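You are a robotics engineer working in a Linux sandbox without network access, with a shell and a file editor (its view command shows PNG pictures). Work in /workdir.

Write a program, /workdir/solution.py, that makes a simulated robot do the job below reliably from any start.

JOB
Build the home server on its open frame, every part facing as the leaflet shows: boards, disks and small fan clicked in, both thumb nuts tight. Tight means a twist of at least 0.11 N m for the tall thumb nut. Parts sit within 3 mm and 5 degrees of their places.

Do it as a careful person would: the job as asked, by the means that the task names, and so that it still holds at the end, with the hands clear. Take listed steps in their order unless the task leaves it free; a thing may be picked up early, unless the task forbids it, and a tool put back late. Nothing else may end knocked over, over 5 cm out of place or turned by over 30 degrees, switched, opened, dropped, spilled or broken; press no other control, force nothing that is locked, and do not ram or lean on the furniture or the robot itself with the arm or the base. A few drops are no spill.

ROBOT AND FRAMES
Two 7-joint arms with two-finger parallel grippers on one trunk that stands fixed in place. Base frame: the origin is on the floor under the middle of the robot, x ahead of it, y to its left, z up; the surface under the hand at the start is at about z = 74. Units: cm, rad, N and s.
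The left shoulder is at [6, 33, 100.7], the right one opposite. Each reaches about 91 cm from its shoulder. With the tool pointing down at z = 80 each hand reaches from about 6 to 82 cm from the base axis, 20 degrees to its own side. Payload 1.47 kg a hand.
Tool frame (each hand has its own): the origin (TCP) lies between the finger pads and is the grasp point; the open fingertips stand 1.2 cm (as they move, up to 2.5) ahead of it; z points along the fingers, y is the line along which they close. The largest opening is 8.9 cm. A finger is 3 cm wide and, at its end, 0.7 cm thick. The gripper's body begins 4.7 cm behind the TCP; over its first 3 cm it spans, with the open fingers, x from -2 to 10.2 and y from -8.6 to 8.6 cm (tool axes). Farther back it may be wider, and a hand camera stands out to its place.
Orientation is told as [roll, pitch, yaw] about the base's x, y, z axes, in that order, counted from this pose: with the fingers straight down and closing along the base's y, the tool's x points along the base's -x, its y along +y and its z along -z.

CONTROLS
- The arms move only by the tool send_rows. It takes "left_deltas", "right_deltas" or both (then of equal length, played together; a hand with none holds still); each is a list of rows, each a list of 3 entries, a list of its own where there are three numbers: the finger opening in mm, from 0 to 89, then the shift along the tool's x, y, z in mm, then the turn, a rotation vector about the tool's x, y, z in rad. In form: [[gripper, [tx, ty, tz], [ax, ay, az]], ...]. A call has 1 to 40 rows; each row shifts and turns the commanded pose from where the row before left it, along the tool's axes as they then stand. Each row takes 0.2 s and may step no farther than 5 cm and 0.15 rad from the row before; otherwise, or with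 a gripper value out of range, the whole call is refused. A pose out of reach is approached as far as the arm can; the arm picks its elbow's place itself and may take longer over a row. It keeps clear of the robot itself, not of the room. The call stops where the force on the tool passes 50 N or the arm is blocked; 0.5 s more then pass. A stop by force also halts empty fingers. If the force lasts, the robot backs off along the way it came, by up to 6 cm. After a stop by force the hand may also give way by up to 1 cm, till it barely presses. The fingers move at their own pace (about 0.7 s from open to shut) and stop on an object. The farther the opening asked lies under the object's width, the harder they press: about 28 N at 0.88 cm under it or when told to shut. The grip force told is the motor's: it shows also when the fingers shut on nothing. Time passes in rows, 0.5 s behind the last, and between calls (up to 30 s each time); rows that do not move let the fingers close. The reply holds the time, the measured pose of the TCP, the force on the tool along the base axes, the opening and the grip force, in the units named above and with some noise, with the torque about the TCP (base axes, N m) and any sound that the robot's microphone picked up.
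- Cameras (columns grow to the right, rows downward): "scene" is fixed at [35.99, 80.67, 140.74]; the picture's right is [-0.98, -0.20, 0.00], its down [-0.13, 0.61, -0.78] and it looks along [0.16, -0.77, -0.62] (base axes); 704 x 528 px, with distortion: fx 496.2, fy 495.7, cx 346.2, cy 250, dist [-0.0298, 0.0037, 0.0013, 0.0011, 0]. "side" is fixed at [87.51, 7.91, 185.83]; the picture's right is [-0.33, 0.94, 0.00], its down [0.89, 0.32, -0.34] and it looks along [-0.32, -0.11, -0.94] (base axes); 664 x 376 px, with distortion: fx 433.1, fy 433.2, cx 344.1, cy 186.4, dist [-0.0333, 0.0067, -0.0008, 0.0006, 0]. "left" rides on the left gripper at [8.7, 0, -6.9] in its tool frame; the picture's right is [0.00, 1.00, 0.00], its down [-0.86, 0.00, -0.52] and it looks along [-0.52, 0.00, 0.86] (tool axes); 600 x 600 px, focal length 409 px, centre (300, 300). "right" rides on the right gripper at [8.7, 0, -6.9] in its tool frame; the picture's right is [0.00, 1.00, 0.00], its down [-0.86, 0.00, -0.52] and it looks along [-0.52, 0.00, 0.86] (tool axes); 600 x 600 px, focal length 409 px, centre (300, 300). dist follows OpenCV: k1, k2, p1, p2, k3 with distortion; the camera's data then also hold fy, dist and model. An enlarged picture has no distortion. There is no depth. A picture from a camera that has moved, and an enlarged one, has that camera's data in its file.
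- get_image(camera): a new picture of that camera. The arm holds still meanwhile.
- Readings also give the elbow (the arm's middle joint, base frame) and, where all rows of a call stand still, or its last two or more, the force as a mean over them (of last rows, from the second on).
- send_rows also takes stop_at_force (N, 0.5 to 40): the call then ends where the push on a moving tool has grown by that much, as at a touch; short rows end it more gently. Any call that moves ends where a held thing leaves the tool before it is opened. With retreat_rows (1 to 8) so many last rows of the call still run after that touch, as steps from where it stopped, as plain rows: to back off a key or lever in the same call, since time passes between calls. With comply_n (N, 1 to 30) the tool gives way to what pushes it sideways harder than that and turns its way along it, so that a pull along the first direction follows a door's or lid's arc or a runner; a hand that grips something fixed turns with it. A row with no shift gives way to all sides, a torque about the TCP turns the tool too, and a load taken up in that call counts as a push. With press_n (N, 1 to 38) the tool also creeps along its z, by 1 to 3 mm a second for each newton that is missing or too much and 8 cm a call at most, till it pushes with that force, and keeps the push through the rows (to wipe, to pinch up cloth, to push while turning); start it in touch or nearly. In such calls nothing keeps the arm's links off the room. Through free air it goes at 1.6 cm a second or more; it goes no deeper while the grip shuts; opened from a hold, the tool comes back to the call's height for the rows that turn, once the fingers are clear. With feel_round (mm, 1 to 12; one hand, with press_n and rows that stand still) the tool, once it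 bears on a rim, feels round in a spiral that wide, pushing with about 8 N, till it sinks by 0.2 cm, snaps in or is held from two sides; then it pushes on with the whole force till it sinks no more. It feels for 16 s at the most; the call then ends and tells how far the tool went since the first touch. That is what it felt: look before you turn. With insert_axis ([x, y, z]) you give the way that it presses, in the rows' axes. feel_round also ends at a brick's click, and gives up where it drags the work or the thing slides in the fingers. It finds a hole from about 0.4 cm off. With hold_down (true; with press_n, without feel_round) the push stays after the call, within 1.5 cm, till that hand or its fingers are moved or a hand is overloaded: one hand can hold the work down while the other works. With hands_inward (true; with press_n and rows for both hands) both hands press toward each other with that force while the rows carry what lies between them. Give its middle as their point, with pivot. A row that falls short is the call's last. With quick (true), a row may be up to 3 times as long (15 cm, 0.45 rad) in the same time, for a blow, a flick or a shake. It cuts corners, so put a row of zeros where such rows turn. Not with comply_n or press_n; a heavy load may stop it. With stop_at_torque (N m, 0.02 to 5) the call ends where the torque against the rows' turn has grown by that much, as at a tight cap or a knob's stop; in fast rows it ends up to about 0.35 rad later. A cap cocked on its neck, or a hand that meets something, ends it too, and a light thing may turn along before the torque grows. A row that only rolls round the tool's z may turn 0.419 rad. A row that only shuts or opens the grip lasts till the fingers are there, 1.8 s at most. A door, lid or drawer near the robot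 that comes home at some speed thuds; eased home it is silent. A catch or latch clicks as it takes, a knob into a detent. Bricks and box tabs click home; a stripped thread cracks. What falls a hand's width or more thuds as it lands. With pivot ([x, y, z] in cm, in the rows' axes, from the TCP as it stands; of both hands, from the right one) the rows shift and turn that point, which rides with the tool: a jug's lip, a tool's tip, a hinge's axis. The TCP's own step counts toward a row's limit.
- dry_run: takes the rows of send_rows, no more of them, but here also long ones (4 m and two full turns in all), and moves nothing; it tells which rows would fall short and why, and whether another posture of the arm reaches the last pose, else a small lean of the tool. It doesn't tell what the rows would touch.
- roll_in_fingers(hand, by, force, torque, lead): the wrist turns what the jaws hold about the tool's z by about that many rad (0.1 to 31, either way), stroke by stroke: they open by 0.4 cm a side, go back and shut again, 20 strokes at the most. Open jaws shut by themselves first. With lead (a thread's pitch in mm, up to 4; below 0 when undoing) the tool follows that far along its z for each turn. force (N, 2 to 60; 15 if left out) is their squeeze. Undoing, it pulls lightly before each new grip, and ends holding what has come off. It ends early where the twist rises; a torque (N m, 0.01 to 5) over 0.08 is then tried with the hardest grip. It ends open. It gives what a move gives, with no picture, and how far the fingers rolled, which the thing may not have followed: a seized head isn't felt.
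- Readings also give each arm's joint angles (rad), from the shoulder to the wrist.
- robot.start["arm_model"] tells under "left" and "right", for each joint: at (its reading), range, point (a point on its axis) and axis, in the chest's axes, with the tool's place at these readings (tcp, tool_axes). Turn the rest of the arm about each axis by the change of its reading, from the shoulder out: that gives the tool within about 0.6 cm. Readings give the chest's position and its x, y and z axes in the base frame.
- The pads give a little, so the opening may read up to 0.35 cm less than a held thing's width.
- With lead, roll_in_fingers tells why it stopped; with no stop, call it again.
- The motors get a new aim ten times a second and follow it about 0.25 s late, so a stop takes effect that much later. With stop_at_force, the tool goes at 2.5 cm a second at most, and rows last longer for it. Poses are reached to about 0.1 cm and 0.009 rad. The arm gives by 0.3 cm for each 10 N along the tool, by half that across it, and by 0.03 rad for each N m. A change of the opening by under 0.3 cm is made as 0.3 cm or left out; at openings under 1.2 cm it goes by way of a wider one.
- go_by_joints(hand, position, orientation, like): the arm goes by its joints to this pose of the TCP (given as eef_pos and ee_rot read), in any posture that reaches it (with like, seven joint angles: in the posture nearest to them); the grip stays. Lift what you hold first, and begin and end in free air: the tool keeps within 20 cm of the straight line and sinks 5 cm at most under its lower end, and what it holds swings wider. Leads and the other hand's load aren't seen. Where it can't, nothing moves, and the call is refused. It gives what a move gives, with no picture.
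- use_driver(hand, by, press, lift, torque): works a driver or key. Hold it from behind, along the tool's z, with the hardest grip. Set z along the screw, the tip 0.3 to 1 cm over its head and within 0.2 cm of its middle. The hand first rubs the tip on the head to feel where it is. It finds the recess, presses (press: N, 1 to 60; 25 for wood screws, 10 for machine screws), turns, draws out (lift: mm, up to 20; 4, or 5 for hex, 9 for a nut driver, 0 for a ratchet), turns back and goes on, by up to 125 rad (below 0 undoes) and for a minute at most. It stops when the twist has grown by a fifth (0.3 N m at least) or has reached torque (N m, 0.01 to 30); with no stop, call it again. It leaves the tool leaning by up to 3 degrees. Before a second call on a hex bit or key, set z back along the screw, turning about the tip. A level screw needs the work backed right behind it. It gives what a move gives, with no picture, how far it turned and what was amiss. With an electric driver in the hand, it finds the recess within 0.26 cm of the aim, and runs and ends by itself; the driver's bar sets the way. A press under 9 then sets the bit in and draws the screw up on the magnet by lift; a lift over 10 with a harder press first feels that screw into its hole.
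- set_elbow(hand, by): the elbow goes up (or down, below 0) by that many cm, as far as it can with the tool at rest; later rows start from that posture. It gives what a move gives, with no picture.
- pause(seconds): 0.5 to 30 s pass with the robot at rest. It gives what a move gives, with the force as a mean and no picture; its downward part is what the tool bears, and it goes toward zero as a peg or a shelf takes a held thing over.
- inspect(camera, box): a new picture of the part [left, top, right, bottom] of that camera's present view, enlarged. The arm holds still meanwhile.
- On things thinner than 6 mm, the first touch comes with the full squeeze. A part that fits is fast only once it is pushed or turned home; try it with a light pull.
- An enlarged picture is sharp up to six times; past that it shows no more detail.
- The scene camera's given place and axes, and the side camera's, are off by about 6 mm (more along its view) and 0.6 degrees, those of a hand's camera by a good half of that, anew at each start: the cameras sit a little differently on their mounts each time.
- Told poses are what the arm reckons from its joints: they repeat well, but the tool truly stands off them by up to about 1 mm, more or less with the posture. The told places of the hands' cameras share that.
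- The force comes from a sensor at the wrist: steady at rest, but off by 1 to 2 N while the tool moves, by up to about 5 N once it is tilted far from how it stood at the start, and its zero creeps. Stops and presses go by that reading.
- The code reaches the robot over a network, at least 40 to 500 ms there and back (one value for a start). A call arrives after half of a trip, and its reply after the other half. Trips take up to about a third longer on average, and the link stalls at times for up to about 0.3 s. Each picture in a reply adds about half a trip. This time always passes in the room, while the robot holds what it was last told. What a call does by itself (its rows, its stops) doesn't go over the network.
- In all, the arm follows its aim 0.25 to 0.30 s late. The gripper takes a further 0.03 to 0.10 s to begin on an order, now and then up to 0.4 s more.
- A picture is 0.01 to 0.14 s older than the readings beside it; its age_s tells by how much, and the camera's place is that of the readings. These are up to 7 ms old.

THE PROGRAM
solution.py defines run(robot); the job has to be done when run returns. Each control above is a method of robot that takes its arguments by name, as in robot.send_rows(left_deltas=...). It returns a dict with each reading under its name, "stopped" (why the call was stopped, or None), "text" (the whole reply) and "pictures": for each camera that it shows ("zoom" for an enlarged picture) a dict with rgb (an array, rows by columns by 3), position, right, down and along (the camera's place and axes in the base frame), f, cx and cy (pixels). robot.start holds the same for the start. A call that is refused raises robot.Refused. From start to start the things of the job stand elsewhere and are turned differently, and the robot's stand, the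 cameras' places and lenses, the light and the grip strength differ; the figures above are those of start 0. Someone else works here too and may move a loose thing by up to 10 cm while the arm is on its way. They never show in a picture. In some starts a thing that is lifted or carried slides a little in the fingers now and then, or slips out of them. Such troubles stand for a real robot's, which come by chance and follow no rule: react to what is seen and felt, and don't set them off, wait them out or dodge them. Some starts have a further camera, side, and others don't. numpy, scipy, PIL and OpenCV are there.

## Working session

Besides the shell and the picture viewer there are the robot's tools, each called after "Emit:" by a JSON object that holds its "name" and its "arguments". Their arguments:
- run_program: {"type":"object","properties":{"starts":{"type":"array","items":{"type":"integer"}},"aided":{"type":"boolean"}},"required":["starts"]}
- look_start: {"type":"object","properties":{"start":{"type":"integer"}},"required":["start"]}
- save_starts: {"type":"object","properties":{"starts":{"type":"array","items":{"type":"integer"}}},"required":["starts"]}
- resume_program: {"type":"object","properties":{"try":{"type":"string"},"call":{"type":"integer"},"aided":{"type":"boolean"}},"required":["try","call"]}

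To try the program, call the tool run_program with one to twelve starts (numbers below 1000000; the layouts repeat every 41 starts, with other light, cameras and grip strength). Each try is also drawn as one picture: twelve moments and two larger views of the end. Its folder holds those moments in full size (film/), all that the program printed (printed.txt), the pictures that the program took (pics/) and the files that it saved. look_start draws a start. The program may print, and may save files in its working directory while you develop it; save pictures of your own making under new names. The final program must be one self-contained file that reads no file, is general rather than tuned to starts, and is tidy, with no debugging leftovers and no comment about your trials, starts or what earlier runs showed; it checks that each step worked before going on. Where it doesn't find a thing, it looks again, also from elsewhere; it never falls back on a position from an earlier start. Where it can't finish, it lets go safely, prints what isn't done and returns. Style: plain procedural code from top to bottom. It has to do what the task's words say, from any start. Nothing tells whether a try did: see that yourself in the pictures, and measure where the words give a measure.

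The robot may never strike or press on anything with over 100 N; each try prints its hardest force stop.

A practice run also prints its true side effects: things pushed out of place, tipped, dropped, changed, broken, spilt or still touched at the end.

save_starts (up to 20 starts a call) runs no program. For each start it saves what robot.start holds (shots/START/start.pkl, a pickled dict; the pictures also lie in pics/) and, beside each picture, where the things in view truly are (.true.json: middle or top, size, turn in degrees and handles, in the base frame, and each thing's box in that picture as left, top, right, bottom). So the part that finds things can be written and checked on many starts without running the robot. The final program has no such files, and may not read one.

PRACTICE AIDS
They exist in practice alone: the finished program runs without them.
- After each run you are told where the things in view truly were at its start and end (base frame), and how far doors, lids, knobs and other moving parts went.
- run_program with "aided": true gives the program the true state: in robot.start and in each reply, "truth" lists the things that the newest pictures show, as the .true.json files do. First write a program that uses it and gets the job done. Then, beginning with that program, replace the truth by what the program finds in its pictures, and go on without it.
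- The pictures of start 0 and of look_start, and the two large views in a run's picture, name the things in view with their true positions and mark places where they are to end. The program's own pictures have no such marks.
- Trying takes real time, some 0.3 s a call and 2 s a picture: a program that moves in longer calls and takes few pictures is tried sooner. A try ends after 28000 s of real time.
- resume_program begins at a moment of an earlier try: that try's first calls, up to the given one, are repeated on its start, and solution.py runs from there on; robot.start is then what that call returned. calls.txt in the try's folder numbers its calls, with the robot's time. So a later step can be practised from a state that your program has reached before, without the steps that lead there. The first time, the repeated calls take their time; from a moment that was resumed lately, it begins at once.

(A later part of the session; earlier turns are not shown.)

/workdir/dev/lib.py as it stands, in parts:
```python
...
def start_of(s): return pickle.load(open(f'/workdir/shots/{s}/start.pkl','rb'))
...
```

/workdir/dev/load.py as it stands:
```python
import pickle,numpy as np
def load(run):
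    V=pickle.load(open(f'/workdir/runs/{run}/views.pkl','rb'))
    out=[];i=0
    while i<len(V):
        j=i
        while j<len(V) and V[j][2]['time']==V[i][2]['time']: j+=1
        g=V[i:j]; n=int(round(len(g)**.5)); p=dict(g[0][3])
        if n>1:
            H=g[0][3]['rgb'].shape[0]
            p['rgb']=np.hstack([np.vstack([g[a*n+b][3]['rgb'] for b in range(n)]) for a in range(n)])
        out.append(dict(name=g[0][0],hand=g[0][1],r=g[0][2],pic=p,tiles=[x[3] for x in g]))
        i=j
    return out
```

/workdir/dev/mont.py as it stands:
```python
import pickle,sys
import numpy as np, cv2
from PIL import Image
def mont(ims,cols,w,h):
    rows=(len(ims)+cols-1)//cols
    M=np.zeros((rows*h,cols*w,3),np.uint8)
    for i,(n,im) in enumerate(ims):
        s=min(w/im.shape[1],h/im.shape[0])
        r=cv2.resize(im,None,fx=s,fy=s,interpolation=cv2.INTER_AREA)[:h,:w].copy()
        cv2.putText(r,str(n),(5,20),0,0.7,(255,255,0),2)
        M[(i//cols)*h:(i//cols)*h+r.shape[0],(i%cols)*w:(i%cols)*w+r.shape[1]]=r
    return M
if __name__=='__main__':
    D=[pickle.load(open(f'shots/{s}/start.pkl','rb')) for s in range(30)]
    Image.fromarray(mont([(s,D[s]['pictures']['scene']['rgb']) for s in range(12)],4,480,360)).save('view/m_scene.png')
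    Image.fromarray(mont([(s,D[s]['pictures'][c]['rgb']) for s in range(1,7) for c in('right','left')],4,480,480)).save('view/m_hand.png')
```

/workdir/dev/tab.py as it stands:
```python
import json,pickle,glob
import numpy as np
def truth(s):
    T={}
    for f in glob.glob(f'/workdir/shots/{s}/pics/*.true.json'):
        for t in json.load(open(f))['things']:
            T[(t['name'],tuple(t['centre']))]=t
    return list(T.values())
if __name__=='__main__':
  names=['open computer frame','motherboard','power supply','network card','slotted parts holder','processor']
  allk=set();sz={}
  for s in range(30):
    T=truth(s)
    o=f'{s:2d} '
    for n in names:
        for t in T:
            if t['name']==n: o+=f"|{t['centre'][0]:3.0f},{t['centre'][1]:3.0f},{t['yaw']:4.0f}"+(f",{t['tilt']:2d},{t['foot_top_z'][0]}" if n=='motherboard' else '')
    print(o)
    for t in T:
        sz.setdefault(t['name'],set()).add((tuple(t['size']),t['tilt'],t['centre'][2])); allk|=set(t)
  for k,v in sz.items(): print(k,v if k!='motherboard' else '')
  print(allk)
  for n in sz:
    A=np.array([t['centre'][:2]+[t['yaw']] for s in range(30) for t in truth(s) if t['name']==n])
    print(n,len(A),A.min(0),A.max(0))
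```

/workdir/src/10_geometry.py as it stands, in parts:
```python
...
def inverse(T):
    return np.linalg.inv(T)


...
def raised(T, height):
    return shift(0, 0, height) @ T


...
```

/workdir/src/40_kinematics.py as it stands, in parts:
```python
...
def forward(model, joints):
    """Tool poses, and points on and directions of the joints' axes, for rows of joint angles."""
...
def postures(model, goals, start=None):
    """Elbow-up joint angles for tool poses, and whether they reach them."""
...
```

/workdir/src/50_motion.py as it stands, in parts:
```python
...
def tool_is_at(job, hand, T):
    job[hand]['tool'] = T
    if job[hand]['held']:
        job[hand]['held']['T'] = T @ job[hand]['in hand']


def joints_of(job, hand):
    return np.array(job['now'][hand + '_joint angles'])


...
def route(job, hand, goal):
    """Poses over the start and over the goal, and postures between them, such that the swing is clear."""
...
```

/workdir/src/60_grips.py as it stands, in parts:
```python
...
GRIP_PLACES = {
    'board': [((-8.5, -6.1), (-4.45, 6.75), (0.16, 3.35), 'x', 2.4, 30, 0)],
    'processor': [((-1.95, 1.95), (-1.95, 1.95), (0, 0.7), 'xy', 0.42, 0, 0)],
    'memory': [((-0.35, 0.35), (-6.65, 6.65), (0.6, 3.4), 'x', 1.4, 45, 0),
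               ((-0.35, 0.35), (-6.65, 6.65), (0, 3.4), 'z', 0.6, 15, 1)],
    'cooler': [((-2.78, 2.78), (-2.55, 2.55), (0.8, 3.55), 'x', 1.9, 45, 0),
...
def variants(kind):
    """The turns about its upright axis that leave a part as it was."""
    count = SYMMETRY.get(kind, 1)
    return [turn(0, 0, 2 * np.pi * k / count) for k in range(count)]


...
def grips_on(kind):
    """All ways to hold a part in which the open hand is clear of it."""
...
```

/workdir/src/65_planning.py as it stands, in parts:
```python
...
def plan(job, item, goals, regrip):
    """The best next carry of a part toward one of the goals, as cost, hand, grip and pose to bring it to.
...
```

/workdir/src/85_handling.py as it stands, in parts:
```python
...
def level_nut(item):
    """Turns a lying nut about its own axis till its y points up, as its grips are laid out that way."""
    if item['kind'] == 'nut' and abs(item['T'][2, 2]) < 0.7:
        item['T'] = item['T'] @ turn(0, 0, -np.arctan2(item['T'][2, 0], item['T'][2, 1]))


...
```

```bash
cd /workdir/dev && cat > r1.py <<'EOF'
from lib import *
def ck(run,n):
    job=pickle.load(open(f'/workdir/runs/{run}/c{n:03d}.pkl','rb')); job['grips']={k:grips_on(k) for k in GRIP_PLACES}; return job
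if __name__=='__main__':
  for run,n in(('013_start7',197),('013_start26',221),('013_start26',179)):
    job=ck(run,n); item=[p for p in job['parts'] if p['kind']=='nut'][0]; level_nut(item)
    kind,seat,_,_=job['todo'][0]
    goals=[job['frame']['T']@seat@v for v in variants('nut')]
    c,hand,grip,T=plan(job,item,goals,3)
    job[hand].update({'held':item,'in hand':inverse(grip['T'])}); job['now'][hand+'_gripper_width']=1.64
    h=raised(item['T']@grip['T'],7); tool_is_at(job,hand,h); job['now'][hand+'_joint angles']=postures(job[hand]['model'],[h])[0][0]
    leave,joints,arrive=route(job,hand,raised(T,3)@grip['T'])
    first=postures(job[hand]['model'],[leave],joints_of(job,hand))[0][0]
    print(run,job['table'],first,joints,sep='\n')
    Q=first+np.linspace(0,1,9)[:,None]*(joints[-1]-first)
    TT,P,_=forward(job[hand]['model'],Q)
    for t,p in zip(TT,P): print(t[:3,3],t[:3,2],t[:3,0],'wrist',p[5])
EOF
python3 r1.py; python3 -c "
from lib import *
s=start_of(0); print(np.array(s['arm_model']['left']['range']))"
```

```text
013_start7
(np.float64(25.600000000000037), np.float64(-59.40000000000029), np.float64(70.19999999999848))
[-0.628  0.298  0.01   1.916  0.088  1.444  0.147]
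[[-0.334 -1.319  1.421  2.999 -0.724 -0.721  1.836]]
[39.93  54.521 87.665] [-0.349 -0.358 -0.866] [ 0.605  0.62  -0.5  ] wrist [ 43.211  59.472 112.791]
[46.441 50.45  91.597] [-0.161 -0.074 -0.984] [ 0.715  0.679 -0.168] wrist [ 43.51   49.395 117.228]
[51.967 43.833 97.073] [ 0.126  0.154 -0.98 ] [0.756 0.625 0.196] wrist [ 41.394  39.164 120.161]
[ 54.992  34.453 102.82 ] [ 0.445  0.263 -0.856] [0.703 0.489 0.516] wrist [ 37.247  29.765 120.981]
[ 54.409  23.167 106.944] [ 0.717  0.223 -0.66 ] [0.584 0.325 0.744] wrist [ 31.867  22.145 119.493]
[ 50.14   11.934 107.624] [ 0.88   0.057 -0.472] [0.457 0.173 0.872] wrist [ 26.253  17.014 116.006]
[ 43.327   3.287 104.017] [ 0.915 -0.165 -0.368] [0.379 0.037 0.925] wrist [ 21.337  14.701 111.287]
[35.88  -0.606 96.857] [ 0.854 -0.352 -0.384] [ 0.372 -0.104  0.922] wrist [ 17.737  15.099 106.39 ]
[29.57   1.172 88.32 ] [ 0.75  -0.433 -0.5  ] [ 0.433 -0.25   0.866] wrist [ 15.591  17.708 102.387]
013_start26
(np.float64(36.100000000000065), np.float64(-54.90000000000033), np.float64(74.69999999999845))
[ 0.014  0.007 -0.005  2.299 -0.723  0.802 -1.379]
[[ 0.205 -0.194 -0.052  2.646 -0.722  0.296 -0.85 ]
 [ 0.396 -0.135 -0.099  2.785 -0.722 -0.261 -0.321]
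 [ 0.587  0.183 -0.147  2.717 -0.721 -0.871  0.208]]
[52.679 40.784 90.665] [ 0.159  0.474 -0.866] [-0.276 -0.821 -0.5  ] wrist [ 42.071  32.646 112.765]
[54.567 34.876 88.652] [ 0.292  0.352 -0.889] [-0.182 -0.892 -0.413] wrist [ 41.281  30.746 110.413]
[55.359 28.662 87.225] [ 0.398  0.204 -0.894] [-0.108 -0.958 -0.267] wrist [ 40.229  28.944 108.156]
[55.053 22.425 86.416] [ 0.473  0.038 -0.88 ] [-0.054 -0.996 -0.072] wrist [ 38.933  27.276 106.006]
[53.712 16.437 86.239] [ 0.518 -0.136 -0.845] [-0.013 -0.988  0.151] wrist [ 37.418  25.772 103.973]
[51.454 10.947 86.684] [ 0.532 -0.31  -0.788] [ 0.026 -0.924  0.381] wrist [ 35.71   24.457 102.069]
[48.44   6.164 87.719] [ 0.519 -0.475 -0.711] [ 0.076 -0.803  0.591] wrist [ 33.839  23.354 100.304]
[44.863  2.254 89.289] [ 0.484 -0.623 -0.614] [ 0.149 -0.633  0.76 ] wrist [31.837 22.48  98.686]
[40.928 -0.67  91.32 ] [ 0.433 -0.75  -0.5  ] [ 0.25  -0.433  0.866] wrist [29.739 21.848 97.223]
013_start26
(np.float64(36.100000000000065), np.float64(-54.90000000000033), np.float64(74.69999999999845))
[ 0.32   0.296 -0.12   2.021 -0.684  0.785  1.753]
[[ 1.121  0.039 -0.011  2.431 -1.558  0.888 -0.801]]
[60.933 29.804 87.665] [ 0.244  0.436 -0.866] [0.422 0.756 0.5  ] wrist [ 48.975  23.721 109.734]
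[59.353 25.105 87.854] [ 0.316  0.457 -0.831] [0.766 0.393 0.508] wrist [ 46.554  19.41  109.553]
[57.489 20.597 88.125] [ 0.4    0.461 -0.792] [ 0.907 -0.076  0.414] wrist [ 43.689  15.508 109.355]
[55.344 16.263 88.468] [ 0.492  0.443 -0.749] [ 0.819 -0.528  0.226] wrist [ 40.442  12.065 109.142]
[52.907 12.093 88.874] [ 0.587  0.402 -0.703] [ 0.54  -0.841 -0.03 ] wrist [ 36.883   9.121 108.911]
[50.157  8.088 89.33 ] [ 0.677  0.335 -0.655] [ 0.16  -0.936 -0.314] wrist [ 33.085   6.706 108.662]
[47.067  4.263 89.825] [ 0.758  0.245 -0.604] [-0.205 -0.79  -0.578] wrist [ 29.124   4.838 108.394]
[43.608  0.651 90.345] [ 0.823  0.132 -0.552] [-0.448 -0.447 -0.774] wrist [ 25.077   3.524 108.106]
[39.755 -2.7   90.876] [ 0.866  0.    -0.5  ] [-0.5    0.    -0.866] wrist [ 21.022   2.763 107.797]
[[-3.054  3.054]
 [-2.025  2.059]
 [-3.054  3.054]
 [-0.052  3.159]
 [-3.054  3.054]
 [-1.658  3.107]
 [-3.054  3.054]]
```

```bash
cd /workdir && grep -hE "touch|felt|pressed 10|SEATED| tip " runs/013_start1/log.txt | cut -c1-130; grep -h feel_round runs/01[23]*/calls.log | cut -c1-420 | sed 's/left joints allow.*\]//' | head; grep -ho "heard: [a-z ,]*" runs/01[23]*/calls.log | sort | uniq -c; grep -h roll_in runs/013_start1/calls.log | cut -c1-400
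```

```text
67 156 touch (-0.02 -0.03 0.18 | -0.3 -0.0 -0.3) [-0.1 -0.5 -2.1]
68 157 pressed 10 (0.01 -0.00 0.17 | -0.1 -0.3 -0.4) [-2.  0.  6.] 0
78 175 tip (-0.00 -0.01 0.20 | 0.0 0.2 -0.1) [-0.1 -0.2  0.2] [-0. -0. -1.]
83 182 SEATED board 0.88 455 (-0.01 -0.04 0.08 | -0.0 -0.1 0.1) 1
101 211 touch (-0.05 0.02 -0.00 | 0.1 0.0 0.4) [ 0.2 -0.5  0.2]
102 213 pressed 10 (-0.04 0.02 -0.02 | -0.3 0.0 0.2) [-2.   0.8  9. ] 0
105 217 SEATED processor 1.0 111 (-0.01 0.01 -0.12 | -0.7 -0.1 0.2) 0
124 250 touch (-0.04 0.02 0.18 | -0.1 0.1 -0.3) [ 0.5 -0.5  0.1]
125 252 pressed 10 (-0.03 0.08 0.17 | 0.1 -0.0 -0.3) [-1.8 -0.1  8.7] 0
133 265 tip (-0.03 -0.01 0.21 | 0.1 -0.0 0.2) [-0.1 -0.4  0.4] [-0. -0. -1.]
139 273 SEATED memory 1.0 15 (0.00 0.00 0.00 | 0.0 0.1 -0.2) 1
158 307 touch (-0.02 0.13 0.61 | 0.5 0.2 0.0) [ 0.2 -0.2  0.1]
159 320 felt (0.00 -0.34 0.18 | 2.7 0.3 -0.4) [ 0.9 -0.3  0.8]
160 322 pressed 10 (0.00 -0.27 0.14 | 2.4 0.5 -0.2) [0.8 0.7 8.2] 0
166 332 tip (-0.02 -0.05 0.21 | -0.0 -0.1 -0.1) [ 0.1 -0.4  0.3] [-0. -0. -1.]
172 341 SEATED memory 0.8 15 (-0.00 0.00 -0.00 | 0.0 -0.0 -0.1) 1
192 376 touch (-0.04 -0.03 0.13 | -0.3 -0.0 -0.1) [ 0.7 -0.4 -2.1]
193 378 pressed 10 (0.02 0.12 0.11 | 0.2 -0.1 -0.1) [ 1.1 -0.5  4.8] 0
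196 382 SEATED cooler 0.89 209 (0.02 0.02 0.12 | 1.0 0.0 -0.3) 0
237 452 touch (-0.03 0.01 0.41 | 0.1 -0.0 -0.2) [-0.2 -0.1  0.4]
242 591 SEATED nut 0.92 48 (-0.01 0.02 -0.02 | -0.2 0.0 -0.0) 0
281 658 touch (-0.01 0.03 0.41 | -0.1 0.4 0.1) [ 0.3 -0.8  0.3]
286 799 SEATED nut 1.0 41 (-0.00 0.00 0.01 | 0.1 0.0 -0.0) 0
304 830 touch (0.00 0.06 0.25 | 0.0 -0.0 0.1) [-0.2 -0.3  0.8]
305 832 pressed 10 (0.00 0.09 0.24 | 0.4 -0.1 0.0) [-1.9 -0.3  9. ] 0
311 842 tip (0.02 -0.03 0.23 | -0.3 -0.1 0.1) [ 0.1 -0.1  0.4] [-0. -0. -1.]
316 850 SEATED small fan 0.85 60 (-0.00 0.02 0.11 | -0.0 -0.0 -0.0) 1
361 932 touch (-0.03 0.01 0.08 | 0.1 0.1 0.2) [0.3 0.5 1. ]
362 933 pressed 10 (-0.03 0.02 0.07 | 0.1 0.2 -0.0) [-1.4  0.6  9.2] 0
369 946 tip (-0.02 -0.03 0.18 | 0.0 0.2 -0.1) [ 0.  -0.1  0.6] [-0. -0. -1.]
374 953 SEATED card 0.95 120 (-0.08 -0.01 0.08 | -0.2 0.2 0.1) 1
394 990 touch (0.01 0.15 0.12 | 0.4 -0.3 0.3) [-0.4  0.1  0.2]
395 991 pressed 10 (-0.00 0.12 0.03 | 0.3 -0.1 0.3) [-2.  -1.4  8.3] 1
398 995 SEATED disk 0.93 28 (-0.00 0.00 0.01 | -0.0 0.1 0.2) 1
414 1024 touch (0.01 0.11 1.93 | 0.3 0.1 -0.1) [ 1.7 -0.3 -1.3]
415 1026 pressed 10 (-0.02 0.14 0.34 | 0.5 0.2 -0.2) [3.3 0.1 0. ] 0
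421 1036 tip (0.03 0.02 0.15 | -0.1 -0.1 -0.1) [0.3 0.3 0. ] [-0. -0. -1.]
424 1040 SEATED disk 0.88 17 (-0.01 0.00 0.00 | 0.0 0.3 -0.3) 1
440 1067 touch (0.03 -0.02 1.59 | -0.1 -0.1 -0.2) [ 0.6  0.3 -5.1]
441 1070 felt (0.07 0.43 0.96 | -0.9 -0.2 0.7) [ 2.4  0.3 -5.4]
442 1072 pressed 10 (0.03 0.53 0.27 | -0.2 -0.2 0.9) [-3.6 -2.9  2.4] 0
445 1076 SEATED power supply 0.75 118 (0.02 0.00 -0.01 | -0.1 -0.2 -0.1) 0
460 1105 touch (-0.02 0.05 -0.02 | 0.0 0.0 0.1) [0.1 0.3 1.7]
461 1107 pressed 10 (-0.01 0.03 -0.02 | -0.1 -0.0 0.1) [-1.4 -0.7  8.6] 0
464 1111 SEATED large fan 1.0 77 (0.00 0.00 -0.04 | 0.3 0.1 -0.1) 0
482 1143 touch (-0.05 0.01 0.06 | 0.0 -0.1 0.2) [ 0.2  0.2 -0.6]
483 1145 pressed 10 (-0.03 -0.03 0.05 | 0.1 -0.2 -0.1) [-4.3 -2.6 10.2] 0
486 1150 SEATED large fan 0.9 73 (-0.00 -0.01 0.01 | 0.4 0.3 0.2) 0
111 233.7 send_rows left {'left_deltas': 4, 'press_n': 8, 'insert_axis': [-0.04, 0.0, 1.0], 'feel_round': 4} [57.35, 9.55, 80.61] [0.2, -0.1, 0.7] [0.01, 0.04, 0.0] 0.68 stopped in row 4 (left hand): it sank and bears again, or is held from two sides; the commanded pose is now the measured one |  / the left tool went since the first touch: [-0.33, 0.02, -
139 295.2 send_rows left {'left_deltas': 4, 'press_n': 8, 'insert_axis': [-0.05, -0.0, 1.0], 'feel_round': 4} [57.12, 7.08, 81.04] [10.9, 3.4, 4.8] [0.23, 0.02, -0.5] 0.72 None | 
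74 148.9 send_rows left {'left_deltas': 4, 'press_n': 8, 'insert_axis': [0.26, -0.01, 0.96], 'feel_round': 4} [64.08, -12.75, 79.96] [-1.1, 0.2, -0.7] [-0.04, -0.01, 0.09] 2.4 stopped in row 4 (left hand): it sank and bears again, or is held from two sides; the commanded pose is now the measured one |  / the left tool went since the first touch: [0.05, 0.0
126 236.7 send_rows right {'right_deltas': 4, 'press_n': 8, 'insert_axis': [-0.01, 0.0, 1.0], 'feel_round': 4} [62.14, -1.0, 80.45] [-0.5, 4.7, 8.4] [0.29, 0.1, -0.88] 0.76 None | right joints allow a turn about the tool's z of: [2.967, -3.84] / the right tool went since the first touch: [0.02, -0.13, -0.09]
179 323.1 send_rows right {'right_deltas': 4, 'press_n': 8, 'insert_axis': [0.05, -0.0, 1.0], 'feel_round': 4} [61.42, -6.43, 80.33] [1.0, 3.3, 0.5] [0.11, 0.0, -0.16] 5.59 None | right joints allow a turn about the tool's z of: [3.142, -3.84] / the right tool went since the first touch: [-0.07, -0.09, -0.33]
69 143.7 send_rows left {'left_deltas': 4, 'press_n': 8, 'insert_axis': [-0.0, -0.0, 1.0], 'feel_round': 4} [57.39, 19.59, 79.92] [0.0, -0.9, -1.1] [0.13, 0.03, -0.01] 2.4 stopped in row 4 (left hand): it sank and bears again, or is held from two sides; the commanded pose is now the measured one |  / the left tool went since the first touch: [-0.28, 0.03,
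120 218.7 send_rows left {'left_deltas': 4, 'press_n': 8, 'insert_axis': [-0.0, 0.01, 1.0], 'feel_round': 4} [59.42, 7.59, 80.58] [0.3, -0.4, -0.1] [0.03, -0.05, 0.07] 0.72 stopped in row 4 (left hand): it sank and bears again, or is held from two sides; the commanded pose is now the measured one |  / the left tool went since the first touch: [-0.18, -0.0
149 274.8 send_rows left {'left_deltas': 4, 'press_n': 8, 'insert_axis': [-0.01, 0.0, 1.0], 'feel_round': 4} [59.36, 5.28, 81.03] [10.2, -2.4, 4.5] [-0.1, -0.21, -0.83] 0.75 None | 
178 329.5 send_rows left {'left_deltas': 4, 'press_n': 8, 'insert_axis': [0.05, -0.0, 1.0], 'feel_round': 4} [60.21, 13.23, 80.57] [-1.2, 1.9, 4.9] [0.06, -0.13, 0.01] 5.6 None | 
159 320.3 send_rows left {'left_deltas': 4, 'press_n': 8, 'insert_axis': [-0.01, 0.0, 1.0], 'feel_round': 4} [56.53, 7.12, 80.95] [0.9, -0.3, 0.8] [0.04, 0.01, 0.06] 0.72 stopped in row 4 (left hand): it sank and bears again, or is held from two sides; the commanded pose is now the measured one |  / the left tool went since the first touch: [-0.62, 0.0, -
     15 heard: snap
      1 heard: thud 
238 513.9 roll_in_fingers left {'by': 25, 'force': 20, 'torque': 0.16, 'lead': 1.0} [54.06, 15.16, 83.2] [0.2, -0.1, -0.2] [0.02, 0.04, 0.01] 2.52 None | fingers rolled: 20.42 / strokes: 7
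239 587.6 roll_in_fingers left {'by': 25, 'force': 20, 'torque': 0.16, 'lead': 1.0} [54.05, 15.17, 83.04] [-0.1, -0.4, 0.1] [0.06, -0.01, 0.02] 2.56 the twist at the wrist rose to the torque asked for | fingers rolled: 17.506 / strokes: 8 / stopped: the twist at the wrist rose to the torque asked for
282 719.6 roll_in_fingers left {'by': 25, 'force': 20, 'torque': 0.16, 'lead': 1.0} [62.63, 14.89, 83.15] [0.1, -0.6, -0.1] [0.09, 0.03, 0.02] 2.52 None | fingers rolled: 20.246 / strokes: 7
283 796.0 roll_in_fingers left {'by': 25, 'force': 20, 'torque': 0.16, 'lead': 1.0} [62.64, 14.95, 82.96] [0.1, -0.4, -0.2] [0.06, 0.02, 0.02] 2.56 the twist at the wrist rose to the torque asked for | fingers rolled: 17.506 / strokes: 8 / stopped: the twist at the wrist rose to the torque asked for
```

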